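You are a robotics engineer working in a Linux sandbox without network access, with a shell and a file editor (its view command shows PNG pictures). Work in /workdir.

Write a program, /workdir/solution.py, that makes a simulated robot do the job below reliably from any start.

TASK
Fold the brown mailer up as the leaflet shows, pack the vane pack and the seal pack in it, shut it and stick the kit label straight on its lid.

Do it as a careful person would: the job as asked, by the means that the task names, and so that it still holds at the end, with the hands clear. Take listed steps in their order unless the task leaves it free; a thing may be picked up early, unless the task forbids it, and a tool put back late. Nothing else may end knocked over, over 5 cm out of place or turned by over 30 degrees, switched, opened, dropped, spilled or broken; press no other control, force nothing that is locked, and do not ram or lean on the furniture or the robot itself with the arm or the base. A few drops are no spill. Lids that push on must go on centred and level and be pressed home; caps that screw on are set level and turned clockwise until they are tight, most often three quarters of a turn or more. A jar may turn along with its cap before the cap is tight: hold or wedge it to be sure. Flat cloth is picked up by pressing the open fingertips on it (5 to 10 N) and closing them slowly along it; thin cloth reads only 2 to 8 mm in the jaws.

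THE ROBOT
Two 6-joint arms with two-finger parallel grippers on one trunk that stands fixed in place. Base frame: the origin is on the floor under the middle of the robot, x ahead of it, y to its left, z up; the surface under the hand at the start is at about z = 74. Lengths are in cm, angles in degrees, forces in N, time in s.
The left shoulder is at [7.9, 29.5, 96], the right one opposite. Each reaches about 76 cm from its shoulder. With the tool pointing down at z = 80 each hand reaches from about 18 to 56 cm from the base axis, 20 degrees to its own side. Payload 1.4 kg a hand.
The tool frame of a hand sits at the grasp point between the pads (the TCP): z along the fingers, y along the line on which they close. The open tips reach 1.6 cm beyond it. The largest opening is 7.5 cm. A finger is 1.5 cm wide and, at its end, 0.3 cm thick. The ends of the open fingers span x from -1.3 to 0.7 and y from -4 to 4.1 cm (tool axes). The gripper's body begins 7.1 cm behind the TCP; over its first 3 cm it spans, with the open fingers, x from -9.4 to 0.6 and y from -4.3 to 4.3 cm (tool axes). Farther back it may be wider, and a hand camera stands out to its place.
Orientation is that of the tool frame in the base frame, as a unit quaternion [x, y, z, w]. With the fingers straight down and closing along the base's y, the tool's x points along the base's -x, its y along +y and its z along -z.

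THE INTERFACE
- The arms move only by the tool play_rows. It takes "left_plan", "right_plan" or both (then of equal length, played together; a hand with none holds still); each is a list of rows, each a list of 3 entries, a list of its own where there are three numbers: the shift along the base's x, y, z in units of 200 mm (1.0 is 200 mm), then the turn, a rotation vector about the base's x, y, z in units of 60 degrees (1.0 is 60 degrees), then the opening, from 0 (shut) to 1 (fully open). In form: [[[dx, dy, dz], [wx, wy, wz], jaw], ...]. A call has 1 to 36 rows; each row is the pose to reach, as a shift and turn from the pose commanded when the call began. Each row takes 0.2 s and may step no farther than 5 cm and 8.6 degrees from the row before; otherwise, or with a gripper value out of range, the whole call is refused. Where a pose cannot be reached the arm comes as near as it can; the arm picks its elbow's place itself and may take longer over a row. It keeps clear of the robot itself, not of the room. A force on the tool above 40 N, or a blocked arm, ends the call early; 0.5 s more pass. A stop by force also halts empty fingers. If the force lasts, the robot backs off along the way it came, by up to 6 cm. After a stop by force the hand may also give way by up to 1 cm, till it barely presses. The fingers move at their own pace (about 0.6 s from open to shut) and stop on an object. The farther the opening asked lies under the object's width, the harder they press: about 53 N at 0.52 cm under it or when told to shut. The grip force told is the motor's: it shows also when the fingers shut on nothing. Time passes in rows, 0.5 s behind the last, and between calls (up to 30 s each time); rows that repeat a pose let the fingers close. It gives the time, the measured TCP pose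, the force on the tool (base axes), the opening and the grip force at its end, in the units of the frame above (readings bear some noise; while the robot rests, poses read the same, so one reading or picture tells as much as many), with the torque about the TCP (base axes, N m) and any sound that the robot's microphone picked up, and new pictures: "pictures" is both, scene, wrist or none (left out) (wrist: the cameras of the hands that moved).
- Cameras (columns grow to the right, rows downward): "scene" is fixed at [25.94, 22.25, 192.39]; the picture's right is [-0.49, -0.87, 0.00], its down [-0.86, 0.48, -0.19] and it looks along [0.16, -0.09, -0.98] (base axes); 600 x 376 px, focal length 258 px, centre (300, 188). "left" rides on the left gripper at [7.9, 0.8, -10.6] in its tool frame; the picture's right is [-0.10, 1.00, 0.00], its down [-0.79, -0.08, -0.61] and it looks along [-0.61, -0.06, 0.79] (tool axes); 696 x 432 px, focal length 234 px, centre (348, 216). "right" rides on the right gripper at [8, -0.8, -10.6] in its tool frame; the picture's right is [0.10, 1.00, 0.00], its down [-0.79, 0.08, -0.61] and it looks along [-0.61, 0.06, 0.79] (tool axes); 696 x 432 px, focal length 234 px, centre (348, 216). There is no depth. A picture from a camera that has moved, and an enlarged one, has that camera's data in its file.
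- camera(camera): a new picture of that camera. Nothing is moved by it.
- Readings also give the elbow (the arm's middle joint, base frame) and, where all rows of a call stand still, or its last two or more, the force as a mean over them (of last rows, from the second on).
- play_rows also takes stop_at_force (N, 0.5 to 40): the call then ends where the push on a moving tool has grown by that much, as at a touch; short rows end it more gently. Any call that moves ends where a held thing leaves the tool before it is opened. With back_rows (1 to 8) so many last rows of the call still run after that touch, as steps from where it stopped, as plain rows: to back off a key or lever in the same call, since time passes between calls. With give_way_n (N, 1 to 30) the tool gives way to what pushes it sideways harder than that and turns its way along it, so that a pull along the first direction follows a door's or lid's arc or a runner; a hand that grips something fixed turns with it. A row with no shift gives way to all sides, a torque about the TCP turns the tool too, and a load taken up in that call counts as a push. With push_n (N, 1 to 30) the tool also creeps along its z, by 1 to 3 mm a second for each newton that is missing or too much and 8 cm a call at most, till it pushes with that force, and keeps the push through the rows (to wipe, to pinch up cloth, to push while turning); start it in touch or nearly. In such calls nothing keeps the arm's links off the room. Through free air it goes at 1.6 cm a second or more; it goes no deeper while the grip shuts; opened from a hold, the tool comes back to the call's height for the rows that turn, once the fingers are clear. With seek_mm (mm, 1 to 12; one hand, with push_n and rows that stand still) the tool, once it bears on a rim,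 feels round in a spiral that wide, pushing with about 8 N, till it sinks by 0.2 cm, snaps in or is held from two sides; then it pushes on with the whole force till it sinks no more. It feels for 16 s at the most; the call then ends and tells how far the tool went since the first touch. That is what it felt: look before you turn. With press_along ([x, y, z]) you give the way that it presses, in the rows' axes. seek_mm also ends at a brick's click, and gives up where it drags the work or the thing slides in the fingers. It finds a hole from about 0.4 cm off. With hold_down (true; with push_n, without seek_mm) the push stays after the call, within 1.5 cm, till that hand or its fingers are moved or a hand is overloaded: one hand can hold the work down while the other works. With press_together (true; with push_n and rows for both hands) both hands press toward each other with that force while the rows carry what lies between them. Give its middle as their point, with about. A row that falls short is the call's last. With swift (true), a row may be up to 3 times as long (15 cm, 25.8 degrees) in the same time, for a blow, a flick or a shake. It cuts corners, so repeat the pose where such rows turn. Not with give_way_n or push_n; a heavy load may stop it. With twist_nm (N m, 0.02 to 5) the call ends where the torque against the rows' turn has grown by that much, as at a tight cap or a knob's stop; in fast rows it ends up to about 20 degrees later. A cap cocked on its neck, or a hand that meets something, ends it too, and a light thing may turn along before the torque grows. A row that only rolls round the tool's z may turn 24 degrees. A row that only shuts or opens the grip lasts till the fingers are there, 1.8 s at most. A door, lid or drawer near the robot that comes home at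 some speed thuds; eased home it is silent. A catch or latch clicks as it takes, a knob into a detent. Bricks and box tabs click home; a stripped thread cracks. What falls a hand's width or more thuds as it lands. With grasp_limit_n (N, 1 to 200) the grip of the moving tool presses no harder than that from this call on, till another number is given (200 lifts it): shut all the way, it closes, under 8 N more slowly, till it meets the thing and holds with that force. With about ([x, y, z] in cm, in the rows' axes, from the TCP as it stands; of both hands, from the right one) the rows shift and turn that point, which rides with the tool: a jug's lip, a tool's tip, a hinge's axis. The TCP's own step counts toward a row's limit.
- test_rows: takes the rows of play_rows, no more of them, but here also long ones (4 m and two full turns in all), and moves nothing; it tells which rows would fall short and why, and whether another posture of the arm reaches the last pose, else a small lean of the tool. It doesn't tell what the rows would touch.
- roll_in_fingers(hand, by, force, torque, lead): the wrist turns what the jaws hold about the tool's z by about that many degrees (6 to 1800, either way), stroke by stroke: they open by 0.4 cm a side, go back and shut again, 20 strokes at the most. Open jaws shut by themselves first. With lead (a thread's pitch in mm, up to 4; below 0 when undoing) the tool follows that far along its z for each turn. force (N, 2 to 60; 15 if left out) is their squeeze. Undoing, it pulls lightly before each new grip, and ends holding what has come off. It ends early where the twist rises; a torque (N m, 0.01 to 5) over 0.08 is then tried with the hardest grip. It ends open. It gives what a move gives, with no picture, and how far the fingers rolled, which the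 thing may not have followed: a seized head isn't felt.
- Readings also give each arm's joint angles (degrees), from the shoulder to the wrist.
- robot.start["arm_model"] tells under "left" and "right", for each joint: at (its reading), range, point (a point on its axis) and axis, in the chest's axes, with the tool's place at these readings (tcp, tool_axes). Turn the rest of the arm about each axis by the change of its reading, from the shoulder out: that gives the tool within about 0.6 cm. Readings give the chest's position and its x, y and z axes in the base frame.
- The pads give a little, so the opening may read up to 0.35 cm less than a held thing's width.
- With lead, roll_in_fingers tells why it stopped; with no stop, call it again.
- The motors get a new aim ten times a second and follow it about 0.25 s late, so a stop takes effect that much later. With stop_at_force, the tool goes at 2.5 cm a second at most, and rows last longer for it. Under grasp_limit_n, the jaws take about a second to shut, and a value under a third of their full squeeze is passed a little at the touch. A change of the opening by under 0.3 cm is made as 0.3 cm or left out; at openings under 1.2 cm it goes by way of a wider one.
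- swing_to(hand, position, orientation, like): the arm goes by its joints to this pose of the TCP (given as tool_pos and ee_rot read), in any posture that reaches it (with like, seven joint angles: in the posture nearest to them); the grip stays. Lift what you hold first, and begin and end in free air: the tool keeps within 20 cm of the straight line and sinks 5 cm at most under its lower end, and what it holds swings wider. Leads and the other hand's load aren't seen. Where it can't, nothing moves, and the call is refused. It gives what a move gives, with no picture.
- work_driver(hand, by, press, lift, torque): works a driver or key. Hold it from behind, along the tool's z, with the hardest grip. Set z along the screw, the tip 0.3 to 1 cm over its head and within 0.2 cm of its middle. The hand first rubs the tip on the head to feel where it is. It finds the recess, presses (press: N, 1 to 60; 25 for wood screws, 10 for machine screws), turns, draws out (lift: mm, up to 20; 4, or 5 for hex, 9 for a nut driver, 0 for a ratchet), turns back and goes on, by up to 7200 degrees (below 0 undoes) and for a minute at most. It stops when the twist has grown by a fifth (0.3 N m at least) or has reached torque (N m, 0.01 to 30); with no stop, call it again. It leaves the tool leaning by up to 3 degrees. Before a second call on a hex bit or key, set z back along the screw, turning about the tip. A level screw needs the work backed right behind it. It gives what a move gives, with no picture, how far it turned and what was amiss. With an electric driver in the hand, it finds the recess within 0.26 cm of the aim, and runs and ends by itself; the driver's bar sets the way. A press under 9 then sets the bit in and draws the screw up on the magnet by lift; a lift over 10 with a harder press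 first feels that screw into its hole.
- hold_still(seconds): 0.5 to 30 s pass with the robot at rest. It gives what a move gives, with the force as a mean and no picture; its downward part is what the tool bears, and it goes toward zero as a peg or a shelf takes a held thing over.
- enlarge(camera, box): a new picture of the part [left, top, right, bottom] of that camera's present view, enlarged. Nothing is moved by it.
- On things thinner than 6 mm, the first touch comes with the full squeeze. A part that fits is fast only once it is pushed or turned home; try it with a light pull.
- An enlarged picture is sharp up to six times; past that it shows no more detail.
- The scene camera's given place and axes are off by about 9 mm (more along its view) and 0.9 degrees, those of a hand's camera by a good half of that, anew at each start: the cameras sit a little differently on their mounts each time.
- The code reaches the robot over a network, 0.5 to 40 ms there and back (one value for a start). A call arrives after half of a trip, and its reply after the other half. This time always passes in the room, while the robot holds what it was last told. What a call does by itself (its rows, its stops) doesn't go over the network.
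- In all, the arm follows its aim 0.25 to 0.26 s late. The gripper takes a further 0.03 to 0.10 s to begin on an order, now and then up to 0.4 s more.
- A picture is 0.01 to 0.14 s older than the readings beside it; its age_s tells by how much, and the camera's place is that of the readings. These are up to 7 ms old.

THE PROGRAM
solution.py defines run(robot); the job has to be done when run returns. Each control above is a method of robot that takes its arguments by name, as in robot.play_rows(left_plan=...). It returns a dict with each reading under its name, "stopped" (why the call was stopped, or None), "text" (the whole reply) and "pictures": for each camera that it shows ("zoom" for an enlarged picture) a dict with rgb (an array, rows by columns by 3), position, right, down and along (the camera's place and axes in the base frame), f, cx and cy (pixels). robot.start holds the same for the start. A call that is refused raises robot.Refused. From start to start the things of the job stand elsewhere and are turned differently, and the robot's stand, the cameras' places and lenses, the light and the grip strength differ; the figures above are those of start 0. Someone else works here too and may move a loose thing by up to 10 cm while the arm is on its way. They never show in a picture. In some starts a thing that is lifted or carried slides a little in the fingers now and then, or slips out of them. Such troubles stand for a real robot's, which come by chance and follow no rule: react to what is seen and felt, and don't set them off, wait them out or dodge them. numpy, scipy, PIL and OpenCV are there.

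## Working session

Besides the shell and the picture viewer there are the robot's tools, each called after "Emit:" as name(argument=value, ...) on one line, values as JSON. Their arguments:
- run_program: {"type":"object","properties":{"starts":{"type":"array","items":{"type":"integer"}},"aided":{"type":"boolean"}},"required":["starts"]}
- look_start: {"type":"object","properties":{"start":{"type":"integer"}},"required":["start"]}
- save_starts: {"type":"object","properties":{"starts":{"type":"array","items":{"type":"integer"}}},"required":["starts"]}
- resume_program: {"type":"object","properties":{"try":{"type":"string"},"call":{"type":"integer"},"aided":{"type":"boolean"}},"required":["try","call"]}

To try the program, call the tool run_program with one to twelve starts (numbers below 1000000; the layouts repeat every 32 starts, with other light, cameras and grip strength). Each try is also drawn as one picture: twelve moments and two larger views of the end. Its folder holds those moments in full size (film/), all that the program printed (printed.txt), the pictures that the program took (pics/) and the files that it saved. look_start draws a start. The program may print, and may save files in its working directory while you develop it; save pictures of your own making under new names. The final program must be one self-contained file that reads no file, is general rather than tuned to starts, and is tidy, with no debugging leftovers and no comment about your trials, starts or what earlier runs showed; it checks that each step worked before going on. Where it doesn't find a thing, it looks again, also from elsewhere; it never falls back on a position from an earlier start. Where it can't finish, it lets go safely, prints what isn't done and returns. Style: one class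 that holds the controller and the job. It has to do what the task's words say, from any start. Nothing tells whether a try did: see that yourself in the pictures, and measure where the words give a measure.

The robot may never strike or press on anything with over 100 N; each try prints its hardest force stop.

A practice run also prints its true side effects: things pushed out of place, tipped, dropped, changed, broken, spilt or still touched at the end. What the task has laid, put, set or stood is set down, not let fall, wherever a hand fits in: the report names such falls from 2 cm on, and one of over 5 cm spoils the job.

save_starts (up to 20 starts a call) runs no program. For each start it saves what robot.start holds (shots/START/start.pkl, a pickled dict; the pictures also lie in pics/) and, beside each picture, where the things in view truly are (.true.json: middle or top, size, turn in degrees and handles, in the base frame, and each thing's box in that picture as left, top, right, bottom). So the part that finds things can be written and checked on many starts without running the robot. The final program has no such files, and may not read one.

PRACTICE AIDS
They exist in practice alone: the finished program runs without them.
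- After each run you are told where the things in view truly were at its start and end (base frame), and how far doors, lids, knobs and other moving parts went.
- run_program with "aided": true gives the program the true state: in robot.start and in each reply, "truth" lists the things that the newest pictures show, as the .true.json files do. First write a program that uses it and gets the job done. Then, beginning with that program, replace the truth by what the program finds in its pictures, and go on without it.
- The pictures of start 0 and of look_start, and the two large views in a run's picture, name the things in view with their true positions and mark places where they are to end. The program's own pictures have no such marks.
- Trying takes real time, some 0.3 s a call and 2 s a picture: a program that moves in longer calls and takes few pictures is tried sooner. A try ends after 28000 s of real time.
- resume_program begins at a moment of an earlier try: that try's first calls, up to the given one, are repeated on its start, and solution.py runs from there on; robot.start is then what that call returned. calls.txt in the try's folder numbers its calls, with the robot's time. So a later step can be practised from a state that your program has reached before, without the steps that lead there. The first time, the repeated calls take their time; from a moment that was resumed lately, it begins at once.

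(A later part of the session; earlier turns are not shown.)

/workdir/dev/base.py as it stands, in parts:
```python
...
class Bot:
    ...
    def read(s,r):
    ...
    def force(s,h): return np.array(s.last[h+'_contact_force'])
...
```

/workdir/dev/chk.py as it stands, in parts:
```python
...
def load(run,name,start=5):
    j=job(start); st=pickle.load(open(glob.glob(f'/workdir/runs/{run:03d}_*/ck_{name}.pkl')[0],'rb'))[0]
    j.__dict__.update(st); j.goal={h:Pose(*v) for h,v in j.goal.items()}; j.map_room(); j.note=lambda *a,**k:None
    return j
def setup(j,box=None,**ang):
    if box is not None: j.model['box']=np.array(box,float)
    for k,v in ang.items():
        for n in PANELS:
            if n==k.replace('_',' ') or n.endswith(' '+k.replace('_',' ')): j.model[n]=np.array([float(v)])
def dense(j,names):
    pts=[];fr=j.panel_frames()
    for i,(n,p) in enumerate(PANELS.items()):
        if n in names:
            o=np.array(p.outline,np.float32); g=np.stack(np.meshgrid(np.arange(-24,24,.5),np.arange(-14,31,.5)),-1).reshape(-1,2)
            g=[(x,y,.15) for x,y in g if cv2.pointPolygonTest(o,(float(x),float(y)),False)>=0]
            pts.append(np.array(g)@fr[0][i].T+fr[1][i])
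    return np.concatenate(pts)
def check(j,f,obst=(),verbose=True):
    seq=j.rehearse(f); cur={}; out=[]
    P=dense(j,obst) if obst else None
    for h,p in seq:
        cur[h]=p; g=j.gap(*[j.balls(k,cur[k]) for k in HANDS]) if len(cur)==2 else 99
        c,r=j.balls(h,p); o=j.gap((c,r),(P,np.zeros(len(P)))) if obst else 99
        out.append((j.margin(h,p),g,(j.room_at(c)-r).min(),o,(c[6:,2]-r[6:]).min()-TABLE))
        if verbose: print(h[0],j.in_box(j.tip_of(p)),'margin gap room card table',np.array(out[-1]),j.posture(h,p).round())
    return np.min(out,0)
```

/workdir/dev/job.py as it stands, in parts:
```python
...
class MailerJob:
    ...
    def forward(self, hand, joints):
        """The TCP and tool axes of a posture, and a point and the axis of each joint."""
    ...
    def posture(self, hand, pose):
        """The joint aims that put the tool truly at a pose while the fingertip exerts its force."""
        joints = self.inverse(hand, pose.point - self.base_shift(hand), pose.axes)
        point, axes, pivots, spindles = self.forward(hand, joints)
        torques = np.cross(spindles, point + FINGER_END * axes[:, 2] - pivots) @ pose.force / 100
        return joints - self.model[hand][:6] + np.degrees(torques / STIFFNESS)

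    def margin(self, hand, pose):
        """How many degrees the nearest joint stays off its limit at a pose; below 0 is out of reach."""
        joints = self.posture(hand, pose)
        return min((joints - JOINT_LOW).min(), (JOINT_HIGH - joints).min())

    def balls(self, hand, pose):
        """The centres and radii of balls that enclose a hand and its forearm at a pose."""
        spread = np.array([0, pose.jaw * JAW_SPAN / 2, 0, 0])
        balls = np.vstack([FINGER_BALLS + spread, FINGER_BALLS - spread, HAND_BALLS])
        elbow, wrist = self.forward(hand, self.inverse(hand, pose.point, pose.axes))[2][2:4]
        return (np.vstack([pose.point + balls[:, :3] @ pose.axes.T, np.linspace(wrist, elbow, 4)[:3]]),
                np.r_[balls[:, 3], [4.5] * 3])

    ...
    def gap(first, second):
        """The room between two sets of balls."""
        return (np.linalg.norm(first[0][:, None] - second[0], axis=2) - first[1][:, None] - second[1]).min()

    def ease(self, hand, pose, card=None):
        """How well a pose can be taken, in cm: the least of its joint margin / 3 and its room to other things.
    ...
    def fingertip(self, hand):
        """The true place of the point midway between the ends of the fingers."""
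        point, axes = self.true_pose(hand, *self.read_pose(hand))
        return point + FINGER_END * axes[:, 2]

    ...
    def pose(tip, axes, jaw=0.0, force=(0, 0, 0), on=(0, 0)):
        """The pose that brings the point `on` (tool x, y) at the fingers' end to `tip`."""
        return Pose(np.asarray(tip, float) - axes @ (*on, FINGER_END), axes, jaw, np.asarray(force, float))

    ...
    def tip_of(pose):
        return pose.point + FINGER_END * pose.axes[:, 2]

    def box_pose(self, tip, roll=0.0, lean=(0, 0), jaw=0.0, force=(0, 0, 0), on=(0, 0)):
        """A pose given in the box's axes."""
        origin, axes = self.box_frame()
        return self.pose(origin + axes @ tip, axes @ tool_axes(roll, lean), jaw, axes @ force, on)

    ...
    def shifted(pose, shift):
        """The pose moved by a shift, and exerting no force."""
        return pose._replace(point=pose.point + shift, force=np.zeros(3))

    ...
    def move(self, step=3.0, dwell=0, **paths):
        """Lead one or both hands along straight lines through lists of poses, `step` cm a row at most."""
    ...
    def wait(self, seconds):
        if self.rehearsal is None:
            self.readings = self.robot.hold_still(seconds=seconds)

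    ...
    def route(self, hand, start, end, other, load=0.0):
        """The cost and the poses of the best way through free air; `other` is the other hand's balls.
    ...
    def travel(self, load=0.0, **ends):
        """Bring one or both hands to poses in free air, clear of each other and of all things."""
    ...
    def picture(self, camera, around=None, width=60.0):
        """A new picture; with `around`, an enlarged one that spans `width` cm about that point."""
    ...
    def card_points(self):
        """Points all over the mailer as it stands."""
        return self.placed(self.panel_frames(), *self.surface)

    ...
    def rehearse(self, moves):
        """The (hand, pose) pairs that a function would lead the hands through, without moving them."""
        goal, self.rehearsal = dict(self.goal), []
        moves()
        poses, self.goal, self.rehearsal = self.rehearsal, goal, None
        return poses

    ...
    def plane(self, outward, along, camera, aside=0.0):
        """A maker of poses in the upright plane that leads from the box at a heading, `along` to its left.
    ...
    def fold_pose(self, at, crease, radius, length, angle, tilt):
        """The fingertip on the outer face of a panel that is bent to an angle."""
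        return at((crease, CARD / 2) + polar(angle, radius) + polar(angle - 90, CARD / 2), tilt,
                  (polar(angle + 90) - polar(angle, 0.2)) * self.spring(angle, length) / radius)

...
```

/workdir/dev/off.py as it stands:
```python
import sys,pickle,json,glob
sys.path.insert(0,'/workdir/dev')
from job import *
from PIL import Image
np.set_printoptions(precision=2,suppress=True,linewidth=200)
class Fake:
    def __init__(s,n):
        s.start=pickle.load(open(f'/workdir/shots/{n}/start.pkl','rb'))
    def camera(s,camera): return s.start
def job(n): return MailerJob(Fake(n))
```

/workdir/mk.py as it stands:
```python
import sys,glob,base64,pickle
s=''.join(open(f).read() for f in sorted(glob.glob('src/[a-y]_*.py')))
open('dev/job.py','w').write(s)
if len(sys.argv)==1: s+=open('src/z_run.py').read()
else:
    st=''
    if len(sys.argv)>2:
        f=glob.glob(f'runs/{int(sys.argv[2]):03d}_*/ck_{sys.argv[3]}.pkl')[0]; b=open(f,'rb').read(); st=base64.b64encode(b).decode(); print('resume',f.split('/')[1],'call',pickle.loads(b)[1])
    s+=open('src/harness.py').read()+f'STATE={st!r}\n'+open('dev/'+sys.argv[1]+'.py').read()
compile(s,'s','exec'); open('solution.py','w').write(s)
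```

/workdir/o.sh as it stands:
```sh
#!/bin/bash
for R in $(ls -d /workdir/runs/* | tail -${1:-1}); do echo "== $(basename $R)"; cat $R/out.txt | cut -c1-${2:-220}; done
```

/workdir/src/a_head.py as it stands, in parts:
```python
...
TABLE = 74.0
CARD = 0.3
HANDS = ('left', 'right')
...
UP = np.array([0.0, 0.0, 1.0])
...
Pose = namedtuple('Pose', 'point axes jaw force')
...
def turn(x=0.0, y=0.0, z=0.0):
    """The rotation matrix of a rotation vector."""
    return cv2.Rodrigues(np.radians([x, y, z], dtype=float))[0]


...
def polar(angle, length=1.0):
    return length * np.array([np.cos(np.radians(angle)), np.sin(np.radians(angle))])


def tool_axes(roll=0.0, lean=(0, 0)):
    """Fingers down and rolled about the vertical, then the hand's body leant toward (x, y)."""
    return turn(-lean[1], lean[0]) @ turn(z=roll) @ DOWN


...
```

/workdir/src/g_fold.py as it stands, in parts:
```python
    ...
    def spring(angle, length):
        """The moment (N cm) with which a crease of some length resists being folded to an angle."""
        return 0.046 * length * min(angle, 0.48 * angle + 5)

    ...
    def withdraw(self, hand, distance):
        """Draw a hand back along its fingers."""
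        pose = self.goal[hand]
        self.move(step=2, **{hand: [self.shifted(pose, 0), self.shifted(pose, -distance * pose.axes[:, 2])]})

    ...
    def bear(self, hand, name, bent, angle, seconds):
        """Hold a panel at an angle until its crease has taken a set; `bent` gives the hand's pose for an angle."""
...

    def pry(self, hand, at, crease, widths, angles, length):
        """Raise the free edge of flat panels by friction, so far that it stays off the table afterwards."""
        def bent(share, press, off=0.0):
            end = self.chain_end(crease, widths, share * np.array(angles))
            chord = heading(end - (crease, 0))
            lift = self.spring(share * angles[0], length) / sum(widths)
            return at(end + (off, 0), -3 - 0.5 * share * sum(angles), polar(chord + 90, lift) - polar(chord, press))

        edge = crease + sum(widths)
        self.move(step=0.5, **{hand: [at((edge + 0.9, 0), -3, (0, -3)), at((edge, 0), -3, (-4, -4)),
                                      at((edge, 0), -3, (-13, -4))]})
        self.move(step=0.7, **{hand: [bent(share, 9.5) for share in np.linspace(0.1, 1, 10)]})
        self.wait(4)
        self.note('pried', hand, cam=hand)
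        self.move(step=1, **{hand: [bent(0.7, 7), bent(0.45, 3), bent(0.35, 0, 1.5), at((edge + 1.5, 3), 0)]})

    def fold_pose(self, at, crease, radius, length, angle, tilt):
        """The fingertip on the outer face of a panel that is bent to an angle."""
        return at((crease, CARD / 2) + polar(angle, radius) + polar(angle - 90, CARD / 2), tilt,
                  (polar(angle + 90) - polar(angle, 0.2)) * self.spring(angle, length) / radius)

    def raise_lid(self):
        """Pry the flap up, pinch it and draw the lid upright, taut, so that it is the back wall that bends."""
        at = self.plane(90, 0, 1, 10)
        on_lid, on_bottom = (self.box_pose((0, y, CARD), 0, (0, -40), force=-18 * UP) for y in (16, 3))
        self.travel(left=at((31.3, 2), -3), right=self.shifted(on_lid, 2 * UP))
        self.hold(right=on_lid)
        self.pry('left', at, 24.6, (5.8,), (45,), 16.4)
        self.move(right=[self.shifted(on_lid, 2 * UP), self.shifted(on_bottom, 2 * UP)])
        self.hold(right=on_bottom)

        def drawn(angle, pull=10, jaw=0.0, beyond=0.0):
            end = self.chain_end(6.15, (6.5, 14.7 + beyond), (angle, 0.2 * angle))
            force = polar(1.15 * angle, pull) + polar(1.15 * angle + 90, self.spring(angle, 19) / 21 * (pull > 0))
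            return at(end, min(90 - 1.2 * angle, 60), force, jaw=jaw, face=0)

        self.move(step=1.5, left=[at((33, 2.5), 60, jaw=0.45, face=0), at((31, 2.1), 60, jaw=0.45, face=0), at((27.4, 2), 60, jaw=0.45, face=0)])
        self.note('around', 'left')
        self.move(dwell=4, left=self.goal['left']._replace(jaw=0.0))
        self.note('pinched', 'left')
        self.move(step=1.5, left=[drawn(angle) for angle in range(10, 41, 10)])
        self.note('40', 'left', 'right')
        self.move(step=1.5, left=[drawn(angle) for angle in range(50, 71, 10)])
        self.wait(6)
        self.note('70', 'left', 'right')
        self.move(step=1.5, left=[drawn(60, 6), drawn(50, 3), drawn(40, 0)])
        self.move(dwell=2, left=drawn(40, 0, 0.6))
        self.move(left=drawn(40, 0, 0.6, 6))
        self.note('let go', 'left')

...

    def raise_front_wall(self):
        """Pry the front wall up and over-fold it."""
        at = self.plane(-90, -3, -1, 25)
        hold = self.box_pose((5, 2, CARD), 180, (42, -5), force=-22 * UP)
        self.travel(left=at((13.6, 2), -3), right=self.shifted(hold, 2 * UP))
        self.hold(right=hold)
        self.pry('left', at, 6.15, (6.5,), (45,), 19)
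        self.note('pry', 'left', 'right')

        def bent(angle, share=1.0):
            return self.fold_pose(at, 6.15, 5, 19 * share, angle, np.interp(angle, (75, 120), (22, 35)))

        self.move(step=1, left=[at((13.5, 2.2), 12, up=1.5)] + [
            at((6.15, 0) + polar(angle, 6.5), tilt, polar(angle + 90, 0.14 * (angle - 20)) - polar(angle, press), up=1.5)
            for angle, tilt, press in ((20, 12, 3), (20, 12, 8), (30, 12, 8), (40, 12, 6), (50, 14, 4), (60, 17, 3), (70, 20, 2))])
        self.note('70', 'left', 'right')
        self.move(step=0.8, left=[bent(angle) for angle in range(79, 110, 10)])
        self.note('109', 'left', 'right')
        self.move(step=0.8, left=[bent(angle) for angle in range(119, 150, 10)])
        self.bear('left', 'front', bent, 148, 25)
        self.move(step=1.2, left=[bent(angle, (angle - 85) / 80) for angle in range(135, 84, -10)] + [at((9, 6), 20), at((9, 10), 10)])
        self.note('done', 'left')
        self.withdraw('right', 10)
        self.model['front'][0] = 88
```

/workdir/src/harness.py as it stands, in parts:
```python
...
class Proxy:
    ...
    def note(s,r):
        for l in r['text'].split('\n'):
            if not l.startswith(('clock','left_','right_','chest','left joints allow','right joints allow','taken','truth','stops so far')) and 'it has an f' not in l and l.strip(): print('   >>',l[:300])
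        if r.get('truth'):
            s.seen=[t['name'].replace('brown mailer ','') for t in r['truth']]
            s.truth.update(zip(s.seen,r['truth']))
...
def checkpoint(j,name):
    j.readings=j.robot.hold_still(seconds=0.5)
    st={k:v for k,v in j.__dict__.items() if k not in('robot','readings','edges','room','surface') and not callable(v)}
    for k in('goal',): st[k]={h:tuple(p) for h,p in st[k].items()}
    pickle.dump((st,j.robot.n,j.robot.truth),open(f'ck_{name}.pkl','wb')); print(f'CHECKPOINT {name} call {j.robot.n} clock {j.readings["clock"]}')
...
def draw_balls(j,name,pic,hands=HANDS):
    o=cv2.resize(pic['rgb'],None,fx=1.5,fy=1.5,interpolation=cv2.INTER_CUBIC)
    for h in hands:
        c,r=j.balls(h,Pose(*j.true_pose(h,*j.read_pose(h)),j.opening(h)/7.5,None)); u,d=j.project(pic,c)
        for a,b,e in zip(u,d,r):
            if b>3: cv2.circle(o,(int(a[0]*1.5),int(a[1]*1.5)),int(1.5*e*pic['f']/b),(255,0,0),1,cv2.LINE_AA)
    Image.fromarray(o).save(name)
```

```bash
cd /workdir/dev; cat > t7.py <<'E'
from chk import *
import itertools
j=load(46,'A')
setup(j,(41,0,-90))
P=KDTree(dense(j,['back','lid','flap','left wing','right wing','left back ear','right back ear']))
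Q=[]
for a in range(70,156,8):
    setup(j,front=a); Q.append(dense(j,['front','right front ear']))
Q=KDTree(np.concatenate(Q)); setup(j,front=0)
at=j.plane(-90,-3,-1,12)
L=[j.balls('left',p) for p in [at((13.4,.2),-3)]+[j.fold_pose(at,6.15,5,19,a,np.interp(a,(75,120),(22,35))) for a in (80,110,148,165)]]
R=[]
for x,y,roll,lx,ly in itertools.product((3,5,7),(1,2,3),(100,120,140,160,180,200),(35,42,50),(-20,-12,-5)):
    h=j.box_pose((x,y,CARD),roll,(lx,ly),force=(0,-4,-16)); c,r=j.balls('right',h)
    v=np.array([j.margin('right',h)/5,(P.query(c)[0]-r).min(),(Q.query(c)[0]-r).min(),(c[6:,2]-r[6:]).min()-TABLE,min(j.gap((c,r),l) for l in L)-4])
    R.append((v.min(),x,y,roll,lx,ly,v))
for r in sorted(R,key=lambda r:-r[0])[:10]: print(r[1:])
print([r[1:] for r in sorted(R,key=lambda r:-r[0]) if r[1]<=5][:3])
E
python t7.py
```

```text
(7, 2, 180, 42, -5, array([10.79,  1.33,  0.67,  1.48,  0.74]))
(7, 2, 160, 42, -12, array([11.28,  0.92,  0.62,  1.11,  1.48]))
(7, 2, 160, 35, -12, array([11.91,  0.94,  0.66,  2.73,  0.52]))
(7, 2, 140, 35, -20, array([10.64,  0.76,  0.49,  2.01,  1.32]))
(7, 2, 140, 42, -20, array([10.1 ,  0.72,  0.48,  0.58,  2.32]))
(7, 3, 160, 42, -20, array([10.02,  1.71,  1.1 ,  0.42,  0.88]))
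(7, 3, 180, 35, -5, array([11.84,  0.37,  1.68,  3.17,  0.56]))
(7, 3, 180, 42, -5, array([10.76,  0.33,  1.66,  1.48,  1.49]))
(5, 3, 180, 42, -5, array([10.91,  0.33,  1.66,  1.48,  0.3 ]))
(7, 3, 180, 42, -12, array([11.03,  1.7 ,  1.2 ,  1.31,  0.28]))
[(5, 3, 180, 42, -5, array([10.91,  0.33,  1.66,  1.48,  0.3 ])), (5, 2, 160, 42, -12, array([11.54,  0.92,  0.62,  1.11,  0.23])), (5, 1, 160, 42, -5, array([11.  ,  0.35,  0.09,  1.58,  0.68]))]
```

```bash
cd /workdir/dev; cat > t7.py <<'E'
from chk import *
import itertools
j=load(46,'A')
setup(j,(41,0,-90))
P=KDTree(dense(j,['back','lid','flap','left wing','right wing','left back ear','right back ear']))
Q=[]
for a in range(70,156,8):
    setup(j,front=a); Q.append(dense(j,['front','right front ear']))
Q=KDTree(np.concatenate(Q)); setup(j,front=0)
for px,aside,tl in ((0,25,35),(0,35,35),(0,35,45),(0,45,45),(-3,35,45),(3,35,45)):
  at=j.plane(-90,px,-1,aside)
  Ls=[j.fold_pose(at,6.15,5,19,a,np.interp(a,(75,130),(22,tl))) for a in (80,110,130,148,160)]
  L=[j.balls('left',p) for p in Ls]
  print(px,aside,tl,'ease',np.array([j.ease('left',p) for p in Ls]),'table',np.array([(c[6:,2]-r[6:]).min()-TABLE for c,r in L]))
  R=[]
  for x,y,roll,lx,ly in itertools.product((px+3,),(1,2,3,4),(120,140,160,180,200),(35,42,50),(-20,-12,-5,0)):
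    h=j.box_pose((x,y,CARD),roll,(lx,ly),force=(0,-4,-16)); c,r=j.balls('right',h)
    v=np.array([j.margin('right',h)/5,(P.query(c)[0]-r).min(),(Q.query(c)[0]-r).min(),(c[6:,2]-r[6:]).min()-TABLE,min(j.gap((c[6:],r[6:]),(l[0][6:],l[1][6:])) for l in L)-4])
    R.append((v.min(),x,y,roll,lx,ly,v,min(j.gap((c,r),l) for l in L)))
  for r in sorted(R,key=lambda r:-r[0])[:2]: print('   ',r[1:])
E
python t7.py
```

```text
0 25 35 ease [4.63 4.62 4.38 4.99 4.76] table [9.49 8.88 7.69 6.54 5.62]
    (3, 3, 160, 35, -12, array([12.88, -0.06, -0.05,  2.73, -0.11]), np.float64(3.8894228826476054))
    (3, 2, 180, 42, 0, array([10.67, -0.08,  0.99,  1.51, -0.2 ]), np.float64(3.797063248401117))
0 35 35 ease [4.56 4.79 4.07 4.05 3.94] table [7.4  6.92 5.83 4.68 3.76]
    (3, 3, 180, 42, -5, array([11.06,  0.33,  1.66,  1.48,  0.77]), np.float64(4.552451540974511))
    (3, 4, 180, 42, -12, array([11.66,  0.71,  2.05,  1.31,  0.27]), np.float64(4.266604194868081))
0 35 45 ease [4.28 2.97 0.5  0.57 0.63] table [7.36 6.56 5.19 4.04 3.11]
    (3, 3, 180, 42, -12, array([11.72,  1.7 ,  1.2 ,  1.31,  1.  ]), np.float64(4.289068832694323))
    (3, 4, 180, 35, -12, array([12.83,  0.77,  2.19,  2.99,  1.18]), np.float64(4.631551886379231))
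0 45 45 ease [ 4.39  2.01 -0.15  0.43  0.79] table [5.14 4.6  3.46 2.31 1.39]
    (3, 3, 180, 35, -12, array([12.61,  1.77,  1.22,  2.99,  1.23]), np.float64(4.061676911580157))
    (3, 3, 180, 42, -12, array([11.72,  1.7 ,  1.2 ,  1.31,  2.14]), np.float64(4.340666014275008))
-3 35 45 ease [4.28 2.97 0.27 0.3  0.34] table [7.36 6.56 5.19 4.04 3.11]
    (0, 4, 180, 35, -12, array([13.1 ,  0.77,  1.54,  2.99,  1.18]), np.float64(4.631551886379231))
    (0, 2, 180, 35, -5, array([12.45,  1.37,  0.74,  3.17,  0.83]), np.float64(3.6829993172750912))
3 35 45 ease [4.28 2.97 0.71 0.83 0.9 ] table [7.36 6.56 5.19 4.04 3.11]
    (6, 3, 180, 42, -12, array([11.2 ,  1.7 ,  1.2 ,  1.31,  1.  ]), np.float64(4.289068832694323))
    (6, 3, 160, 35, -20, array([10.82,  1.71,  1.11,  2.  ,  0.85]), np.float64(3.980693289581736))
```

```bash
cd /workdir; python - <<'E'
s=open('src/g_fold.py').read()
a=s.index('    def pry(self'); b=s.index('    def fold_pose')
s=s[:a]+'''    def lag(self, hand):
        """How far a fingertip is from where it should be: it runs ahead when nothing bears its force."""
        return 0 if self.rehearsal is not None else np.linalg.norm(self.fingertip(hand) - self.tip_of(self.goal[hand]))

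    def pry(self, hand, at, edge, width, length):
        """Raise a flat panel's free edge by friction, so far that it stays off the table; return whether it did.

        The push grows slowly, since a fingertip that jerks over the table hops on to the card.
        """
        def bent(angle, press, off=0.0):
            return at((edge - width + off, 0) + polar(angle, width), -3 - 0.5 * angle,
                      polar(angle + 90, self.spring(angle, length) / width) - polar(angle, press))

        self.move(step=0.5, **{hand: [at((edge + 0.8, 0.2), -3, (0, -2.5))] + [
            at((edge + 0.8 * max(1 - push / 4, 0), 0.2), -3, (-push, -2.5)) for push in np.arange(0.5, 9, 0.5)]})
        self.note('caught', hand)
        if self.lag(hand) < 2:
            self.move(step=0.7, **{hand: [bent(angle, 9.5) for angle in np.linspace(4.5, 45, 10)]})
            self.wait(4)
        self.note('pried', hand, cam=hand)
        if self.lag(hand) > 2.5:
            self.move(step=1, **{hand: [self.shifted(self.goal[hand], 3 * UP), at((edge + 1.5, 3), -3)]})
            return False
        self.move(step=1, **{hand: [bent(32, 7), bent(20, 3), bent(16, 0, 1.5), at((edge + 1.5, 3), -3)]})
        return True

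'''+s[b:]
s=s.replace("self.pry('left', at, 24.6, (5.8,), (45,), 16.4)","self.pry('left', at, 30.4, 5.8, 16.4)")
a=s.index('    def raise_front_wall')
s=s[:a]+'''    def raise_front_wall(self):
        """Pry the front wall up and over-fold it."""
        at, leant = (self.plane(-90, 2.3, -1, aside) for aside in (12, 33))
        hold = self.box_pose((5, 2.7, CARD), 180, (43, -7), force=(0, -4, -16))
        self.travel(left=at((13.6, 2), -3), right=self.shifted(hold, 2 * UP))
        self.hold(right=hold)
        self.pry('left', at, 12.65, 6.5, 19)
        self.note('pry', 'left', 'right')

        def bent(angle, share=1.0):
            return self.fold_pose(leant, 6.15, 5, 19 * share, angle, np.interp(angle, (75, 120), (22, 35)))

        self.move(step=1, left=[at((13.5, 2.2), 12, up=1.5)] + [
            at((6.15, 0) + polar(angle, 6.5), tilt, polar(angle + 90, 0.14 * (angle - 20)) - polar(angle, press), up=1.5)
            for angle, tilt, press in ((20, 12, 3), (20, 12, 8), (30, 12, 8), (40, 12, 6), (50, 14, 4), (60, 17, 3), (70, 20, 2))])
        self.note('70', 'left', 'right')
        self.move(step=0.8, left=[bent(angle) for angle in range(79, 110, 10)])
        self.note('109', 'left', 'right')
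        self.move(step=0.8, left=[bent(angle) for angle in range(119, 150, 10)])
        self.bear('left', 'front', bent, 148, 25)
        self.move(step=1.2, left=[bent(angle, (angle - 85) / 80) for angle in range(135, 84, -10)] + [at((9, 6), 20), at((9, 10), 10)])
        self.note('done', 'left')
        self.withdraw('right', 10)
        self.model['front'][0] = 88
'''
open('src/g_fold.py','w').write(s)
E
cat > dev/x10.py <<'E'
def experiment(j):
    j.raise_front_wall(); j.note('end'); checkpoint(j,'front')
E
python mk.py x10 46 A; cd dev; python - <<'E'
from chk import *
j=load(46,'A'); print(check(j,j.raise_front_wall,['back','lid','flap','left wing','right wing'],False))
E
```

```text
resume 046_start5 call 178
[37.37 -1.01  1.69  1.02  1.2 ]
```

Emit:
resume_program(try="046_start5", call=178, aided=true)

```text
start 5: the program ran to its end; ended at 314 s after 6 calls; force stops 0; side effects: sk box is still touched; sk box front is still touched; picture: runs/052_start5/film.png
truly, at the start (base frame, cm): brown mailer middle [38.9, -1.4, 74.1], turned -93.0 degrees; vane pack middle [37.3, 35.7, 74.9], turned -81.0 degrees; brown mailer inside top [39.3, -1.4, 74.3], turned -93.0 degrees; seal pack middle [53.7, 22.4, 74.8], turned 74.0 degrees; kit label middle [55.7, -31.2, 81.5], turned -119.0 degrees; brown mailer right front ear middle [29.1, -13.2, 74.1], turned to -0.0 degrees (shut 90.0, open 0.0); brown mailer right outer wall middle [38.3, -14.4, 74.1], turned to 0.0 degrees (shut 90.0, open 0.0); brown mailer right wall top middle [38.2, -18.0, 74.1], turned to 0.0 degrees (shut 90.0, open 0.0); brown mailer front wall middle [29.6, -0.9, 74.1], turned to 0.0 degrees (shut 90.0, open 0.0); brown mailer right inner wall middle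 [38.0, -21.5, 74.1], turned to 0.0 degrees (shut 90.0, open 0.0); brown mailer right back ear middle [47.6, -14.0, 74.1], turned to 0.0 degrees (shut 90.0, open 0.0); brown mailer back wall middle [48.3, -1.8, 74.1], turned to -0.0 degrees (shut 90.0, open 0.0); brown mailer left front ear middle [30.2, 11.3, 74.1], turned to -0.0 degrees (shut 90.0, open 0.0); brown mailer left outer wall middle [39.5, 11.7, 74.1], turned to 0.0 degrees (shut 90.0, open 0.0); brown mailer right lid wing middle [57.1, -13.3, 74.1], turned to 0.0 degrees (shut 90.0, open 0.0); brown mailer lid middle [57.5, -2.2, 74.1], turned to -0.0 degrees (shut 90.0, open 0.0)
truly, at the end (base frame, cm): brown mailer middle [42.4, -0.5, 74.1], turned -90.0 degrees; vane pack middle [28.5, 54.1, 74.9], turned -180.0 degrees; brown mailer inside top [42.8, -0.5, 74.3], turned -90.0 degrees; seal pack middle [39.8, 54.2, 74.8], turned 0.0 degrees; kit label middle [55.7, -31.2, 81.5], turned -119.0 degrees; brown mailer front wall middle [33.0, -0.5, 74.5], turned to 6.2 degrees (shut 90.0, open 0.0); brown mailer right outer wall middle [42.4, -13.6, 74.2], turned to 0.2 degrees (shut 90.0, open 0.0); brown mailer back wall middle [48.7, -0.5, 77.4], turned to 86.8 degrees (shut 90.0, open 0.0); brown mailer right back ear middle [49.5, -12.6, 77.2], turned to -16.3 degrees (shut 90.0, open 0.0); brown mailer right wall top middle [42.4, -17.2, 74.2], turned to 0.3 degrees (shut 90.0, open 0.0); brown mailer right front ear middle [33.2, -12.8, 74.5], turned to 0.4 degrees (shut 90.0, open 0.0); brown mailer right lid wing middle [49.2, -11.6, 86.7], turned to 0.1 degrees (shut 90.0, open 0.0); brown mailer lid middle [49.2, -0.5, 86.6], turned to 0.4 degrees (shut 90.0, open 0.0); brown mailer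 right inner wall middle [42.4, -20.7, 74.2], turned to -0.0 degrees (shut 90.0, open 0.0); brown mailer left front ear middle [33.1, 11.7, 74.5], turned to 0.1 degrees (shut 90.0, open 0.0); brown mailer left back ear middle [49.4, 11.7, 77.2], turned to -16.3 degrees (shut 90.0, open 0.0)
truly, parts that move: brown mailer right front ear turns from 90 (shut) to 0 (open) degrees: -0 at the start, -0 to 0.4 on the way, 0.4 at the end; brown mailer right outer wall turns from 90 (shut) to 0 (open) degrees: 0 at the start, 0 to 0.2 on the way, 0.2 at the end; brown mailer right wall top turns from 90 (shut) to 0 (open) degrees: 0 at the start, 0 to 0.3 on the way, 0.3 at the end; brown mailer front wall turns from 90 (shut) to 0 (open) degrees: 0 at the start, 0 to 6.2 on the way, 6.2 at the end; brown mailer right inner wall turns from 90 (shut) to 0 (open) degrees: 0 at the start, 0 to 0 on the way, -0 at the end; brown mailer right back ear turns from 90 (shut) to 0 (open) degrees: 0 at the start, -16.3 to 0 on the way, -16.3 at the end; brown mailer back wall turns from 90 (shut) to 0 (open) degrees: -0 at the start, -0 to 87 on the way, 86.8 at the end; brown mailer left front ear turns from 90 (shut) to 0 (open) degrees: -0 at the start, -0 to 0.1 on the way, 0.1 at the end
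```

```bash
cd /workdir; ./o.sh 1 230
```

```text
== 052_start5
313 #183 caught back=87 flap=13? lbe=-16 rbe=-16 box [42.4, -0.5] -90.0 tilt 0 l [  1.76 -12.26   0.43] want [  2.3  -12.95   0.22] F [-0.83 -6.2  -0.1 ] w 0.0
   >> left hand out of reach, approached as far as the arm can: row 4 (row 4: the arm would meet the other arm; short by 0.5 cm and 3.0 degrees)
EXC RuntimeError('a move was cut short (out of reach)') [('experiment', 1243), ('raise_front_wall', 1166), ('pry', 1096), ('move', 289), ('play', 305)]
real 14 cpu 2
```

```bash
cd /workdir; python - <<'E'
s=open('dev/chk.py').read()
s=s.replace("cur[h]=p; g=j.gap(*[j.balls(k,cur[k]) for k in HANDS])","cur[h]=Pose(*j.forward(h,j.posture(h,p)+j.model[h][:6])[:2],p.jaw,p.force); g=j.gap(*[j.balls(k,cur[k]) for k in HANDS])")
open('dev/chk.py','w').write(s)
s=open('src/g_fold.py').read()
s=s.replace("self.plane(-90, 2.3, -1, aside) for aside in (12, 33)","self.plane(-90, -2.3, -1, aside) for aside in (22, 33)").replace("self.box_pose((5, 2.7, CARD), 180, (43, -7)","self.box_pose((3.5, 2.7, CARD), 180, (43, -7)").replace("-3 - 0.5 * angle","-3 - 0.3 * angle")
open('src/g_fold.py','w').write(s)
E
python mk.py x10 46 A; cd dev; python - <<'E'
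from chk import *
j=load(46,'A')
seq=j.rehearse(j.raise_front_wall)
import io,contextlib
b=io.StringIO()
with contextlib.redirect_stdout(b): r=check(j,j.raise_front_wall,['back','lid','flap','left wing','right wing'])
L=b.getvalue().split('\n'); print('\n'.join(l[:90] for l in L[20::3])); print(r)
E
```

```text
resume 046_start5 call 178
l [ -2.3  -12.95   0.22] margin gap room card table [54.77  6.21  7.19 13.72  6.02] [-48. 
l [ -2.3  -12.87   1.05] margin gap room card table [58.09  5.26  8.04 12.65  6.82] [-46. 
l [ -2.3  -12.45   2.54] margin gap room card table [62.9   5.3   9.27 10.75  8.23] [-44. 
l [ -2.3  -11.7    3.89] margin gap room card table [67.84  5.27 10.83  8.57  9.47] [-42. 
l [ -2.3  -11.96   3.51] margin gap room card table [66.65  5.75 10.34  9.24  9.12] [-43. 
l [ -2.3  -14.45   3.02] margin gap room card table [52.08 10.18  5.91 14.76  8.82] [-52. 
l [ -2.3  -12.55   0.63] margin gap room card table [44.34  8.16  2.85 17.36  6.26] [-54. 
l [ -2.3  -10.56   3.38] margin gap room card table [47.21  7.61  5.   15.9   8.94] [-53. 
l [-2.3  -7.53  4.91] margin gap room card table [37.63  6.5   5.42 13.38  7.81] [-47.  17
l [-2.3  -4.92  4.77] margin gap room card table [35.15  7.95  5.18 10.86  7.26] [-47.  22
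l [-2.3  -2.72  3.37] margin gap room card table [34.95  9.28  4.9   8.62  5.68] [-45.  30
l [-2.3  -3.65  4.16] margin gap room card table [34.36  8.05  4.81  9.59  6.47] [-47.  25
l [-2.3  -6.13  5.  ] margin gap room card table [35.41  7.73  5.33 12.03  7.7 ] [-49.  19
l [-2.3  -9.3   9.95] margin gap room card table [56.99  9.63  9.19 13.33 15.64] [-50.  14

[34.11  5.21  1.64  1.02  1.2 ]
```

Emit:
resume_program(try="046_start5", call=178, aided=true)

```text
start 5: the program ran to its end; ended at 368 s after 35 calls; force stops 0; side effects: none; picture: runs/053_start5/film.png
truly, at the start (base frame, cm): brown mailer middle [38.9, -1.4, 74.1], turned -93.0 degrees; vane pack middle [37.3, 35.7, 74.9], turned -81.0 degrees; brown mailer inside top [39.3, -1.4, 74.3], turned -93.0 degrees; seal pack middle [53.7, 22.4, 74.8], turned 74.0 degrees; kit label middle [55.7, -31.2, 81.5], turned -119.0 degrees; brown mailer right front ear middle [29.1, -13.2, 74.1], turned to -0.0 degrees (shut 90.0, open 0.0); brown mailer right outer wall middle [38.3, -14.4, 74.1], turned to 0.0 degrees (shut 90.0, open 0.0); brown mailer right wall top middle [38.2, -18.0, 74.1], turned to 0.0 degrees (shut 90.0, open 0.0); brown mailer front wall middle [29.6, -0.9, 74.1], turned to 0.0 degrees (shut 90.0, open 0.0); brown mailer right inner wall middle [38.0, -21.5, 74.1], turned to 0.0 degrees (shut 90.0, open 0.0); brown mailer right back ear middle [47.6, -14.0, 74.1], turned to 0.0 degrees (shut 90.0, open 0.0); brown mailer back wall middle [48.3, -1.8, 74.1], turned to -0.0 degrees (shut 90.0, open 0.0); brown mailer left front ear middle [30.2, 11.3, 74.1], turned to -0.0 degrees (shut 90.0, open 0.0); brown mailer left outer wall middle [39.5, 11.7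, 74.1], turned to 0.0 degrees (shut 90.0, open 0.0); brown mailer right lid wing middle [57.1, -13.3, 74.1], turned to 0.0 degrees (shut 90.0, open 0.0); brown mailer lid middle [57.5, -2.2, 74.1], turned to -0.0 degrees (shut 90.0, open 0.0)
truly, at the end (base frame, cm): brown mailer middle [43.0, 1.0, 74.1], turned -91.0 degrees; vane pack middle [28.5, 54.1, 74.9], turned -180.0 degrees; brown mailer inside top [43.4, 1.0, 74.3], turned -91.0 degrees; seal pack middle [39.8, 54.2, 74.8], turned 0.0 degrees; kit label middle [55.7, -31.2, 81.5], turned -119.0 degrees; brown mailer right lid wing middle [50.0, -10.3, 86.7], turned to 0.1 degrees (shut 90.0, open 0.0); brown mailer right back ear middle [50.0, -11.3, 77.2], turned to -16.2 degrees (shut 90.0, open 0.0); brown mailer right outer wall middle [42.8, -12.1, 74.2], turned to 0.0 degrees (shut 90.0, open 0.0); brown mailer right wall top middle [42.7, -15.7, 74.2], turned to 0.3 degrees (shut 90.0, open 0.0); brown mailer front wall middle [33.6, 1.2, 74.2], turned to 0.0 degrees (shut 90.0, open 0.0); brown mailer right inner wall middle [42.6, -19.2, 74.2], turned to -0.0 degrees (shut 90.0, open 0.0); brown mailer right front ear middle [33.5, -11.1, 74.2], turned to 0.4 degrees (shut 90.0, open 0.0); brown mailer lid middle [50.2, 0.9, 86.6], turned to 0.5 degrees (shut 90.0, open 0.0); brown mailer back wall middle [49.4, 0.9, 77.4], turned to 84.7 degrees (shut 90.0, open 0.0); brown mailer left front ear middle [33.9, 13.4, 74.2], turned to 0.1 degrees (shut 90.0, open 0.0); brown mailer tuck flap middle [50.3, 0.9, 95.4], turned to 13.2 degrees (shut 90.0, open 0.0)
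truly, parts that move: brown mailer right front ear turns from 90 (shut) to 0 (open) degrees: -0 at the start, -0 to 0.4 on the way, 0.4 at the end; brown mailer right outer wall turns from 90 (shut) to 0 (open) degrees: 0 at the start, 0 to 0.2 on the way, 0 at the end; brown mailer right wall top turns from 90 (shut) to 0 (open) degrees: 0 at the start, 0 to 0.3 on the way, 0.3 at the end; brown mailer front wall turns from 90 (shut) to 0 (open) degrees: 0 at the start, 0 to 0.1 on the way, 0 at the end; brown mailer right inner wall turns from 90 (shut) to 0 (open) degrees: 0 at the start, 0 to 0 on the way, -0 at the end; brown mailer right back ear turns from 90 (shut) to 0 (open) degrees: 0 at the start, -16.3 to 0 on the way, -16.2 at the end; brown mailer back wall turns from 90 (shut) to 0 (open) degrees: -0 at the start, -0 to 86.7 on the way, 84.7 at the end; brown mailer left front ear turns from 90 (shut) to 0 (open) degrees: -0 at the start, -0 to 0.1 on the way, 0.1 at the end
```

```bash
cd /workdir; ./o.sh 1 230
```

```text
== 053_start5
310 #182 caught back=86 flap=13? lbe=-16? rbe=-16 box [42.4, 0.6] -88.0 tilt 0 l [ -2.74 -12.37   0.47] want [ -2.3  -12.95   0.22] F [ 0.77 -6.    1.  ] w 0.0
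317 #185 pried back=85 flap=13? lbe=-16? rbe=-16 box [43.0, 0.9] -91.0 tilt 0 l [-1.44 -5.36  4.82] want [ -2.3  -11.03   4.68] F [-1.32 -2.79 -0.7 ] w 0.0
320 #187 pry back=85 flap=13? lbe=-16 rbe=-16 box [43.0, 0.9] -91.0 tilt 0 l [ -2.18 -14.4    3.21] want [ -2.3  -14.45   3.02] F [ 3.72  4.38 -1.4 ] w 0.0 r [3.53 2.55 0.34] want [3.5 2.7 0.3] F [ 2.81  1.18 18.6 ] w 0.0
323 #189 70 back=85 flap=13? lbe=-16? rbe=-16 box [43.0, 0.9] -91.0 tilt 0 l [-1.56 -4.73  7.01] want [-2.3  -8.44  4.49] F [-3.01 -2.68  0.2 ] w 0.0 r [3.53 2.54 0.33] want [3.5 2.7 0.3] F [ 3.61  1.18 19.4 ] w 0.0
326 #191 109 back=85 flap=13? lbe=-16? rbe=-16 box [43.0, 0.9] -91.0 tilt 0 l [-3.62 -2.61  5.43] want [-2.3  -4.92  4.77] F [0.5 0.1 2.2] w 0.0 r [3.53 2.54 0.33] want [3.5 2.7 0.3] F [ 3.9   0.28 20.4 ] w 0.0
330 #195 bear 126 back=85 flap=13? lbe=-16? rbe=-16 box [43.0, 0.9] -91.0 tilt 0 l [-5.1  -3.2   2.43] want [-2.3  -3.56  4.1 ] F [ 0.5  0.6 -0.8] w 0.0
332 #198 bear 130 back=85 flap=13? lbe=-16? rbe=-16 box [43.0, 0.9] -91.0 tilt 0 l [-5.48 -3.42  1.63] want [-2.3  -3.27  3.88] F [-0.7 -0.6  3.7] w 0.0
336 #201 bear 125 back=85 flap=13? lbe=-16? rbe=-16 box [43.0, 0.9] -91.0 tilt 0 l [-5.07 -3.14  2.73] want [-2.3  -3.65  4.16] F [ 2.63  4.89 -3.9 ] w 0.0
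342 #204 bear 132 back=85 flap=13? lbe=-16? rbe=-16 box [43.0, 0.9] -91.0 tilt 0 l [-5.46 -3.45  1.45] want [-2.3  -3.19  3.82] F [-1.52 -3.19  1.5 ] w 0.0
351 #207 bear 124 back=85 flap=13? lbe=-16? rbe=-16 box [43.0, 1.0] -91.0 tilt 0 l [-4.8  -3.1   2.83] want [-2.3  -3.73  4.21] F [ 0.5  0.2 -0.9] w 0.0
365 #210 done back=85 flap=13? lbe=-16 rbe=-16 box [43.0, 1.0] -91.0 tilt 0 l [-2.48 -9.36  9.99] want [-2.3  -9.3   9.95] F [-3.13 -5.48 -0.7 ] w 0.0
367 #212 end back=85 flap=13 lbe=-16? rbe=-16 box [43.0, 1.0] -91.0 tilt 0
CHECKPOINT front call 213 clock 368.4
real 62 cpu 2
```

View /workdir/runs/053_start5/film.png

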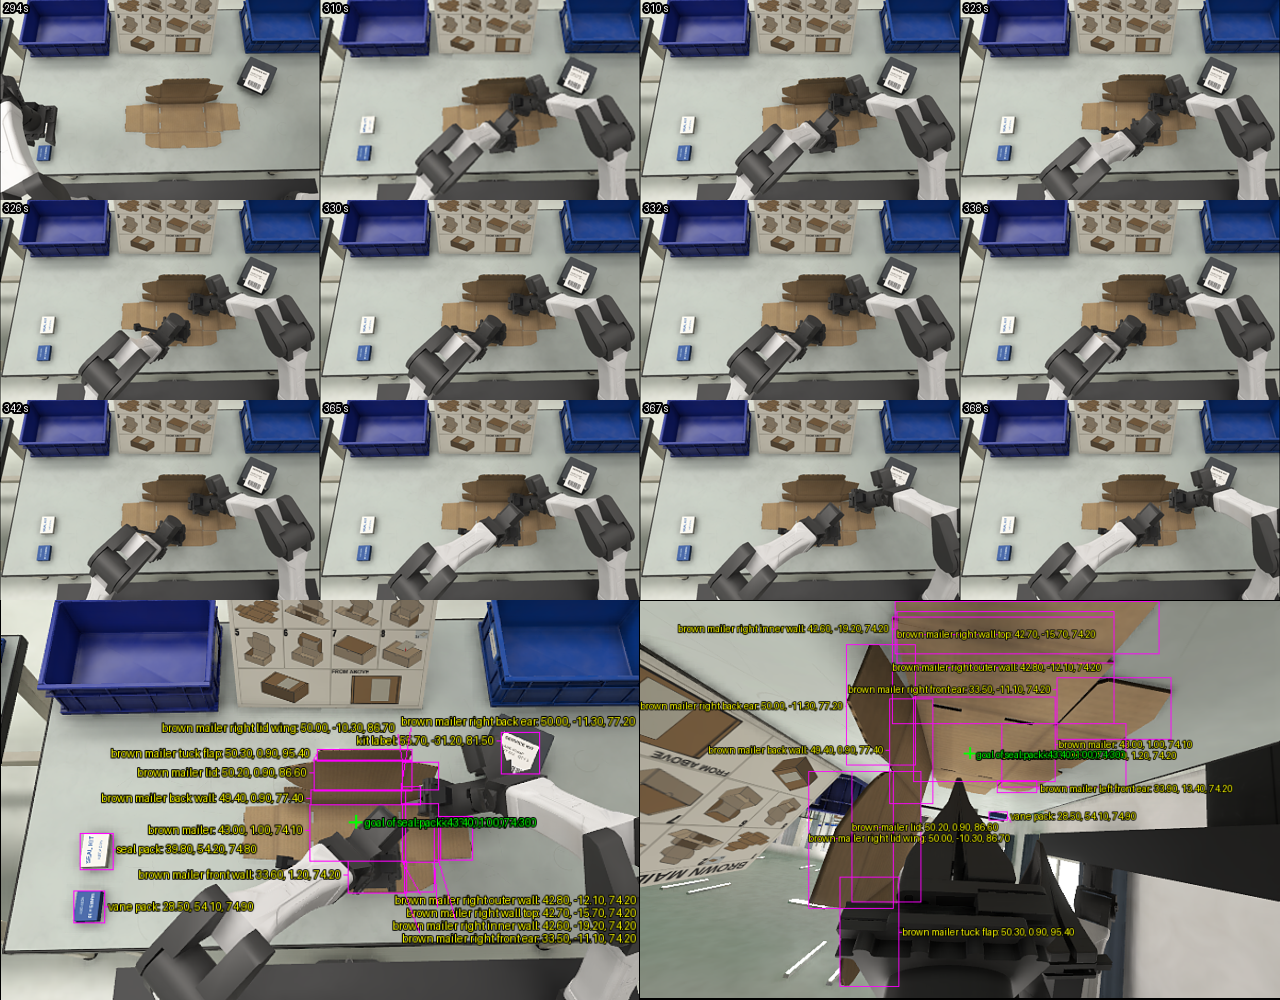

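```bash
cd /workdir; cat > dev/x10.py <<'E'
def experiment(j):
    at=j.plane(-90,-2.3,-1,22)
    hold = j.box_pose((3.5, 2.7, CARD), 180, (43, -7), force=(0, -4, -16))
    c,path=j.route('right',j.goal['right'],j.shifted(hold,2*UP),j.balls('left',j.goal['left']))
    card=KDTree(j.card_points())
    for p in path:
        j.move(step=4.5,right=p); c,r=j.balls('right',p); d=card.query(c)[0]-r
        j.note(f'way {d.min():.1f} ball {d.argmin()}','right')
    j.travel(left=j.pose((33,16,TABLE+14),turn(x=-60)@tool_axes(90)))
    draw_balls(j,'c0.png',j.picture('left',j.goal['right'].point+(3,-6,12),40),['right'])
    j.move(step=.7,right=hold._replace(force=np.zeros(3))); j.note('touch','right')
    j.move(step=.7,right=hold); j.note('hold','right')
    draw_balls(j,'c1.png',j.picture('left',j.goal['right'].point+(3,-6,12),40),['right'])
E
python mk.py x10 46 A
```

```text
resume 046_start5 call 178
```

Emit:
resume_program(try="046_start5", call=178, aided=true)

```text
start 5: the program ran to its end; ended at 319 s after 41 calls; force stops 0; side effects: sk box is still touched; picture: runs/054_start5/film.png
truly, at the start (base frame, cm): brown mailer middle [38.9, -1.4, 74.1], turned -93.0 degrees; vane pack middle [37.3, 35.7, 74.9], turned -81.0 degrees; brown mailer inside top [39.3, -1.4, 74.3], turned -93.0 degrees; seal pack middle [53.7, 22.4, 74.8], turned 74.0 degrees; kit label middle [55.7, -31.2, 81.5], turned -119.0 degrees; brown mailer right front ear middle [29.1, -13.2, 74.1], turned to -0.0 degrees (shut 90.0, open 0.0); brown mailer right outer wall middle [38.3, -14.4, 74.1], turned to 0.0 degrees (shut 90.0, open 0.0); brown mailer right wall top middle [38.2, -18.0, 74.1], turned to 0.0 degrees (shut 90.0, open 0.0); brown mailer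 front wall middle [29.6, -0.9, 74.1], turned to 0.0 degrees (shut 90.0, open 0.0); brown mailer right inner wall middle [38.0, -21.5, 74.1], turned to 0.0 degrees (shut 90.0, open 0.0); brown mailer right back ear middle [47.6, -14.0, 74.1], turned to 0.0 degrees (shut 90.0, open 0.0); brown mailer back wall middle [48.3, -1.8, 74.1], turned to -0.0 degrees (shut 90.0, open 0.0); brown mailer left front ear middle [30.2, 11.3, 74.1], turned to -0.0 degrees (shut 90.0, open 0.0); brown mailer left outer wall middle [39.5, 11.7, 74.1], turned to 0.0 degrees (shut 90.0, open 0.0); brown mailer right lid wing middle [57.1, -13.3, 74.1], turned to 0.0 degrees (shut 90.0, open 0.0); brown mailer lid middle [57.5, -2.2, 74.1], turned to -0.0 degrees (shut 90.0, open 0.0)
truly, at the end (base frame, cm): brown mailer middle [42.6, 0.7, 74.1], turned -87.0 degrees; vane pack middle [28.5, 54.1, 74.9], turned -180.0 degrees; brown mailer inside top [43.0, 0.8, 74.3], turned -87.0 degrees; kit label middle [55.7, -31.2, 81.5], turned -119.0 degrees; brown mailer back wall middle [48.9, 1.0, 77.4], turned to 86.2 degrees (shut 90.0, open 0.0); brown mailer right outer wall middle [43.2, -12.3, 74.1], turned to 0.0 degrees (shut 90.0, open 0.0); brown mailer right back ear middle [50.3, -11.0, 77.2], turned to -16.2 degrees (shut 90.0, open 0.0); brown mailer right wall top middle [43.4, -15.9, 74.2], turned to 0.3 degrees (shut 90.0, open 0.0); brown mailer right lid wing middle [50.0, -10.0, 86.7], turned to 0.1 degrees (shut 90.0, open 0.0); brown mailer front wall middle [33.2, 0.3, 74.2], turned to 0.1 degrees (shut 90.0, open 0.0); brown mailer right front ear middle [33.9, -11.9, 74.2], turned to 0.4 degrees (shut 90.0, open 0.0); brown mailer lid middle [49.5, 1.1, 86.6],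 turned to 0.7 degrees (shut 90.0, open 0.0); brown mailer right inner wall middle [43.5, -19.5, 74.2], turned to -0.0 degrees (shut 90.0, open 0.0); brown mailer left front ear middle [32.7, 12.5, 74.2], turned to 0.1 degrees (shut 90.0, open 0.0); brown mailer left lid wing middle [48.9, 12.2, 86.7], turned to 0.2 degrees (shut 90.0, open 0.0); brown mailer left wall top middle [41.8, 17.4, 74.2], turned to 0.3 degrees (shut 90.0, open 0.0)
truly, parts that move: brown mailer right front ear turns from 90 (shut) to 0 (open) degrees: -0 at the start, -0 to 0.4 on the way, 0.4 at the end; brown mailer right outer wall turns from 90 (shut) to 0 (open) degrees: 0 at the start, 0 to 0.2 on the way, 0 at the end; brown mailer right wall top turns from 90 (shut) to 0 (open) degrees: 0 at the start, 0 to 0.3 on the way, 0.3 at the end; brown mailer front wall turns from 90 (shut) to 0 (open) degrees: 0 at the start, 0 to 0.1 on the way, 0.1 at the end; brown mailer right inner wall turns from 90 (shut) to 0 (open) degrees: 0 at the start, 0 to 0 on the way, -0 at the end; brown mailer right back ear turns from 90 (shut) to 0 (open) degrees: 0 at the start, -16.3 to 0 on the way, -16.2 at the end; brown mailer back wall turns from 90 (shut) to 0 (open) degrees: -0 at the start, -0 to 87 on the way, 86.2 at the end; brown mailer left front ear turns from 90 (shut) to 0 (open) degrees: -0 at the start, -0 to 0.1 on the way, 0.1 at the end
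```

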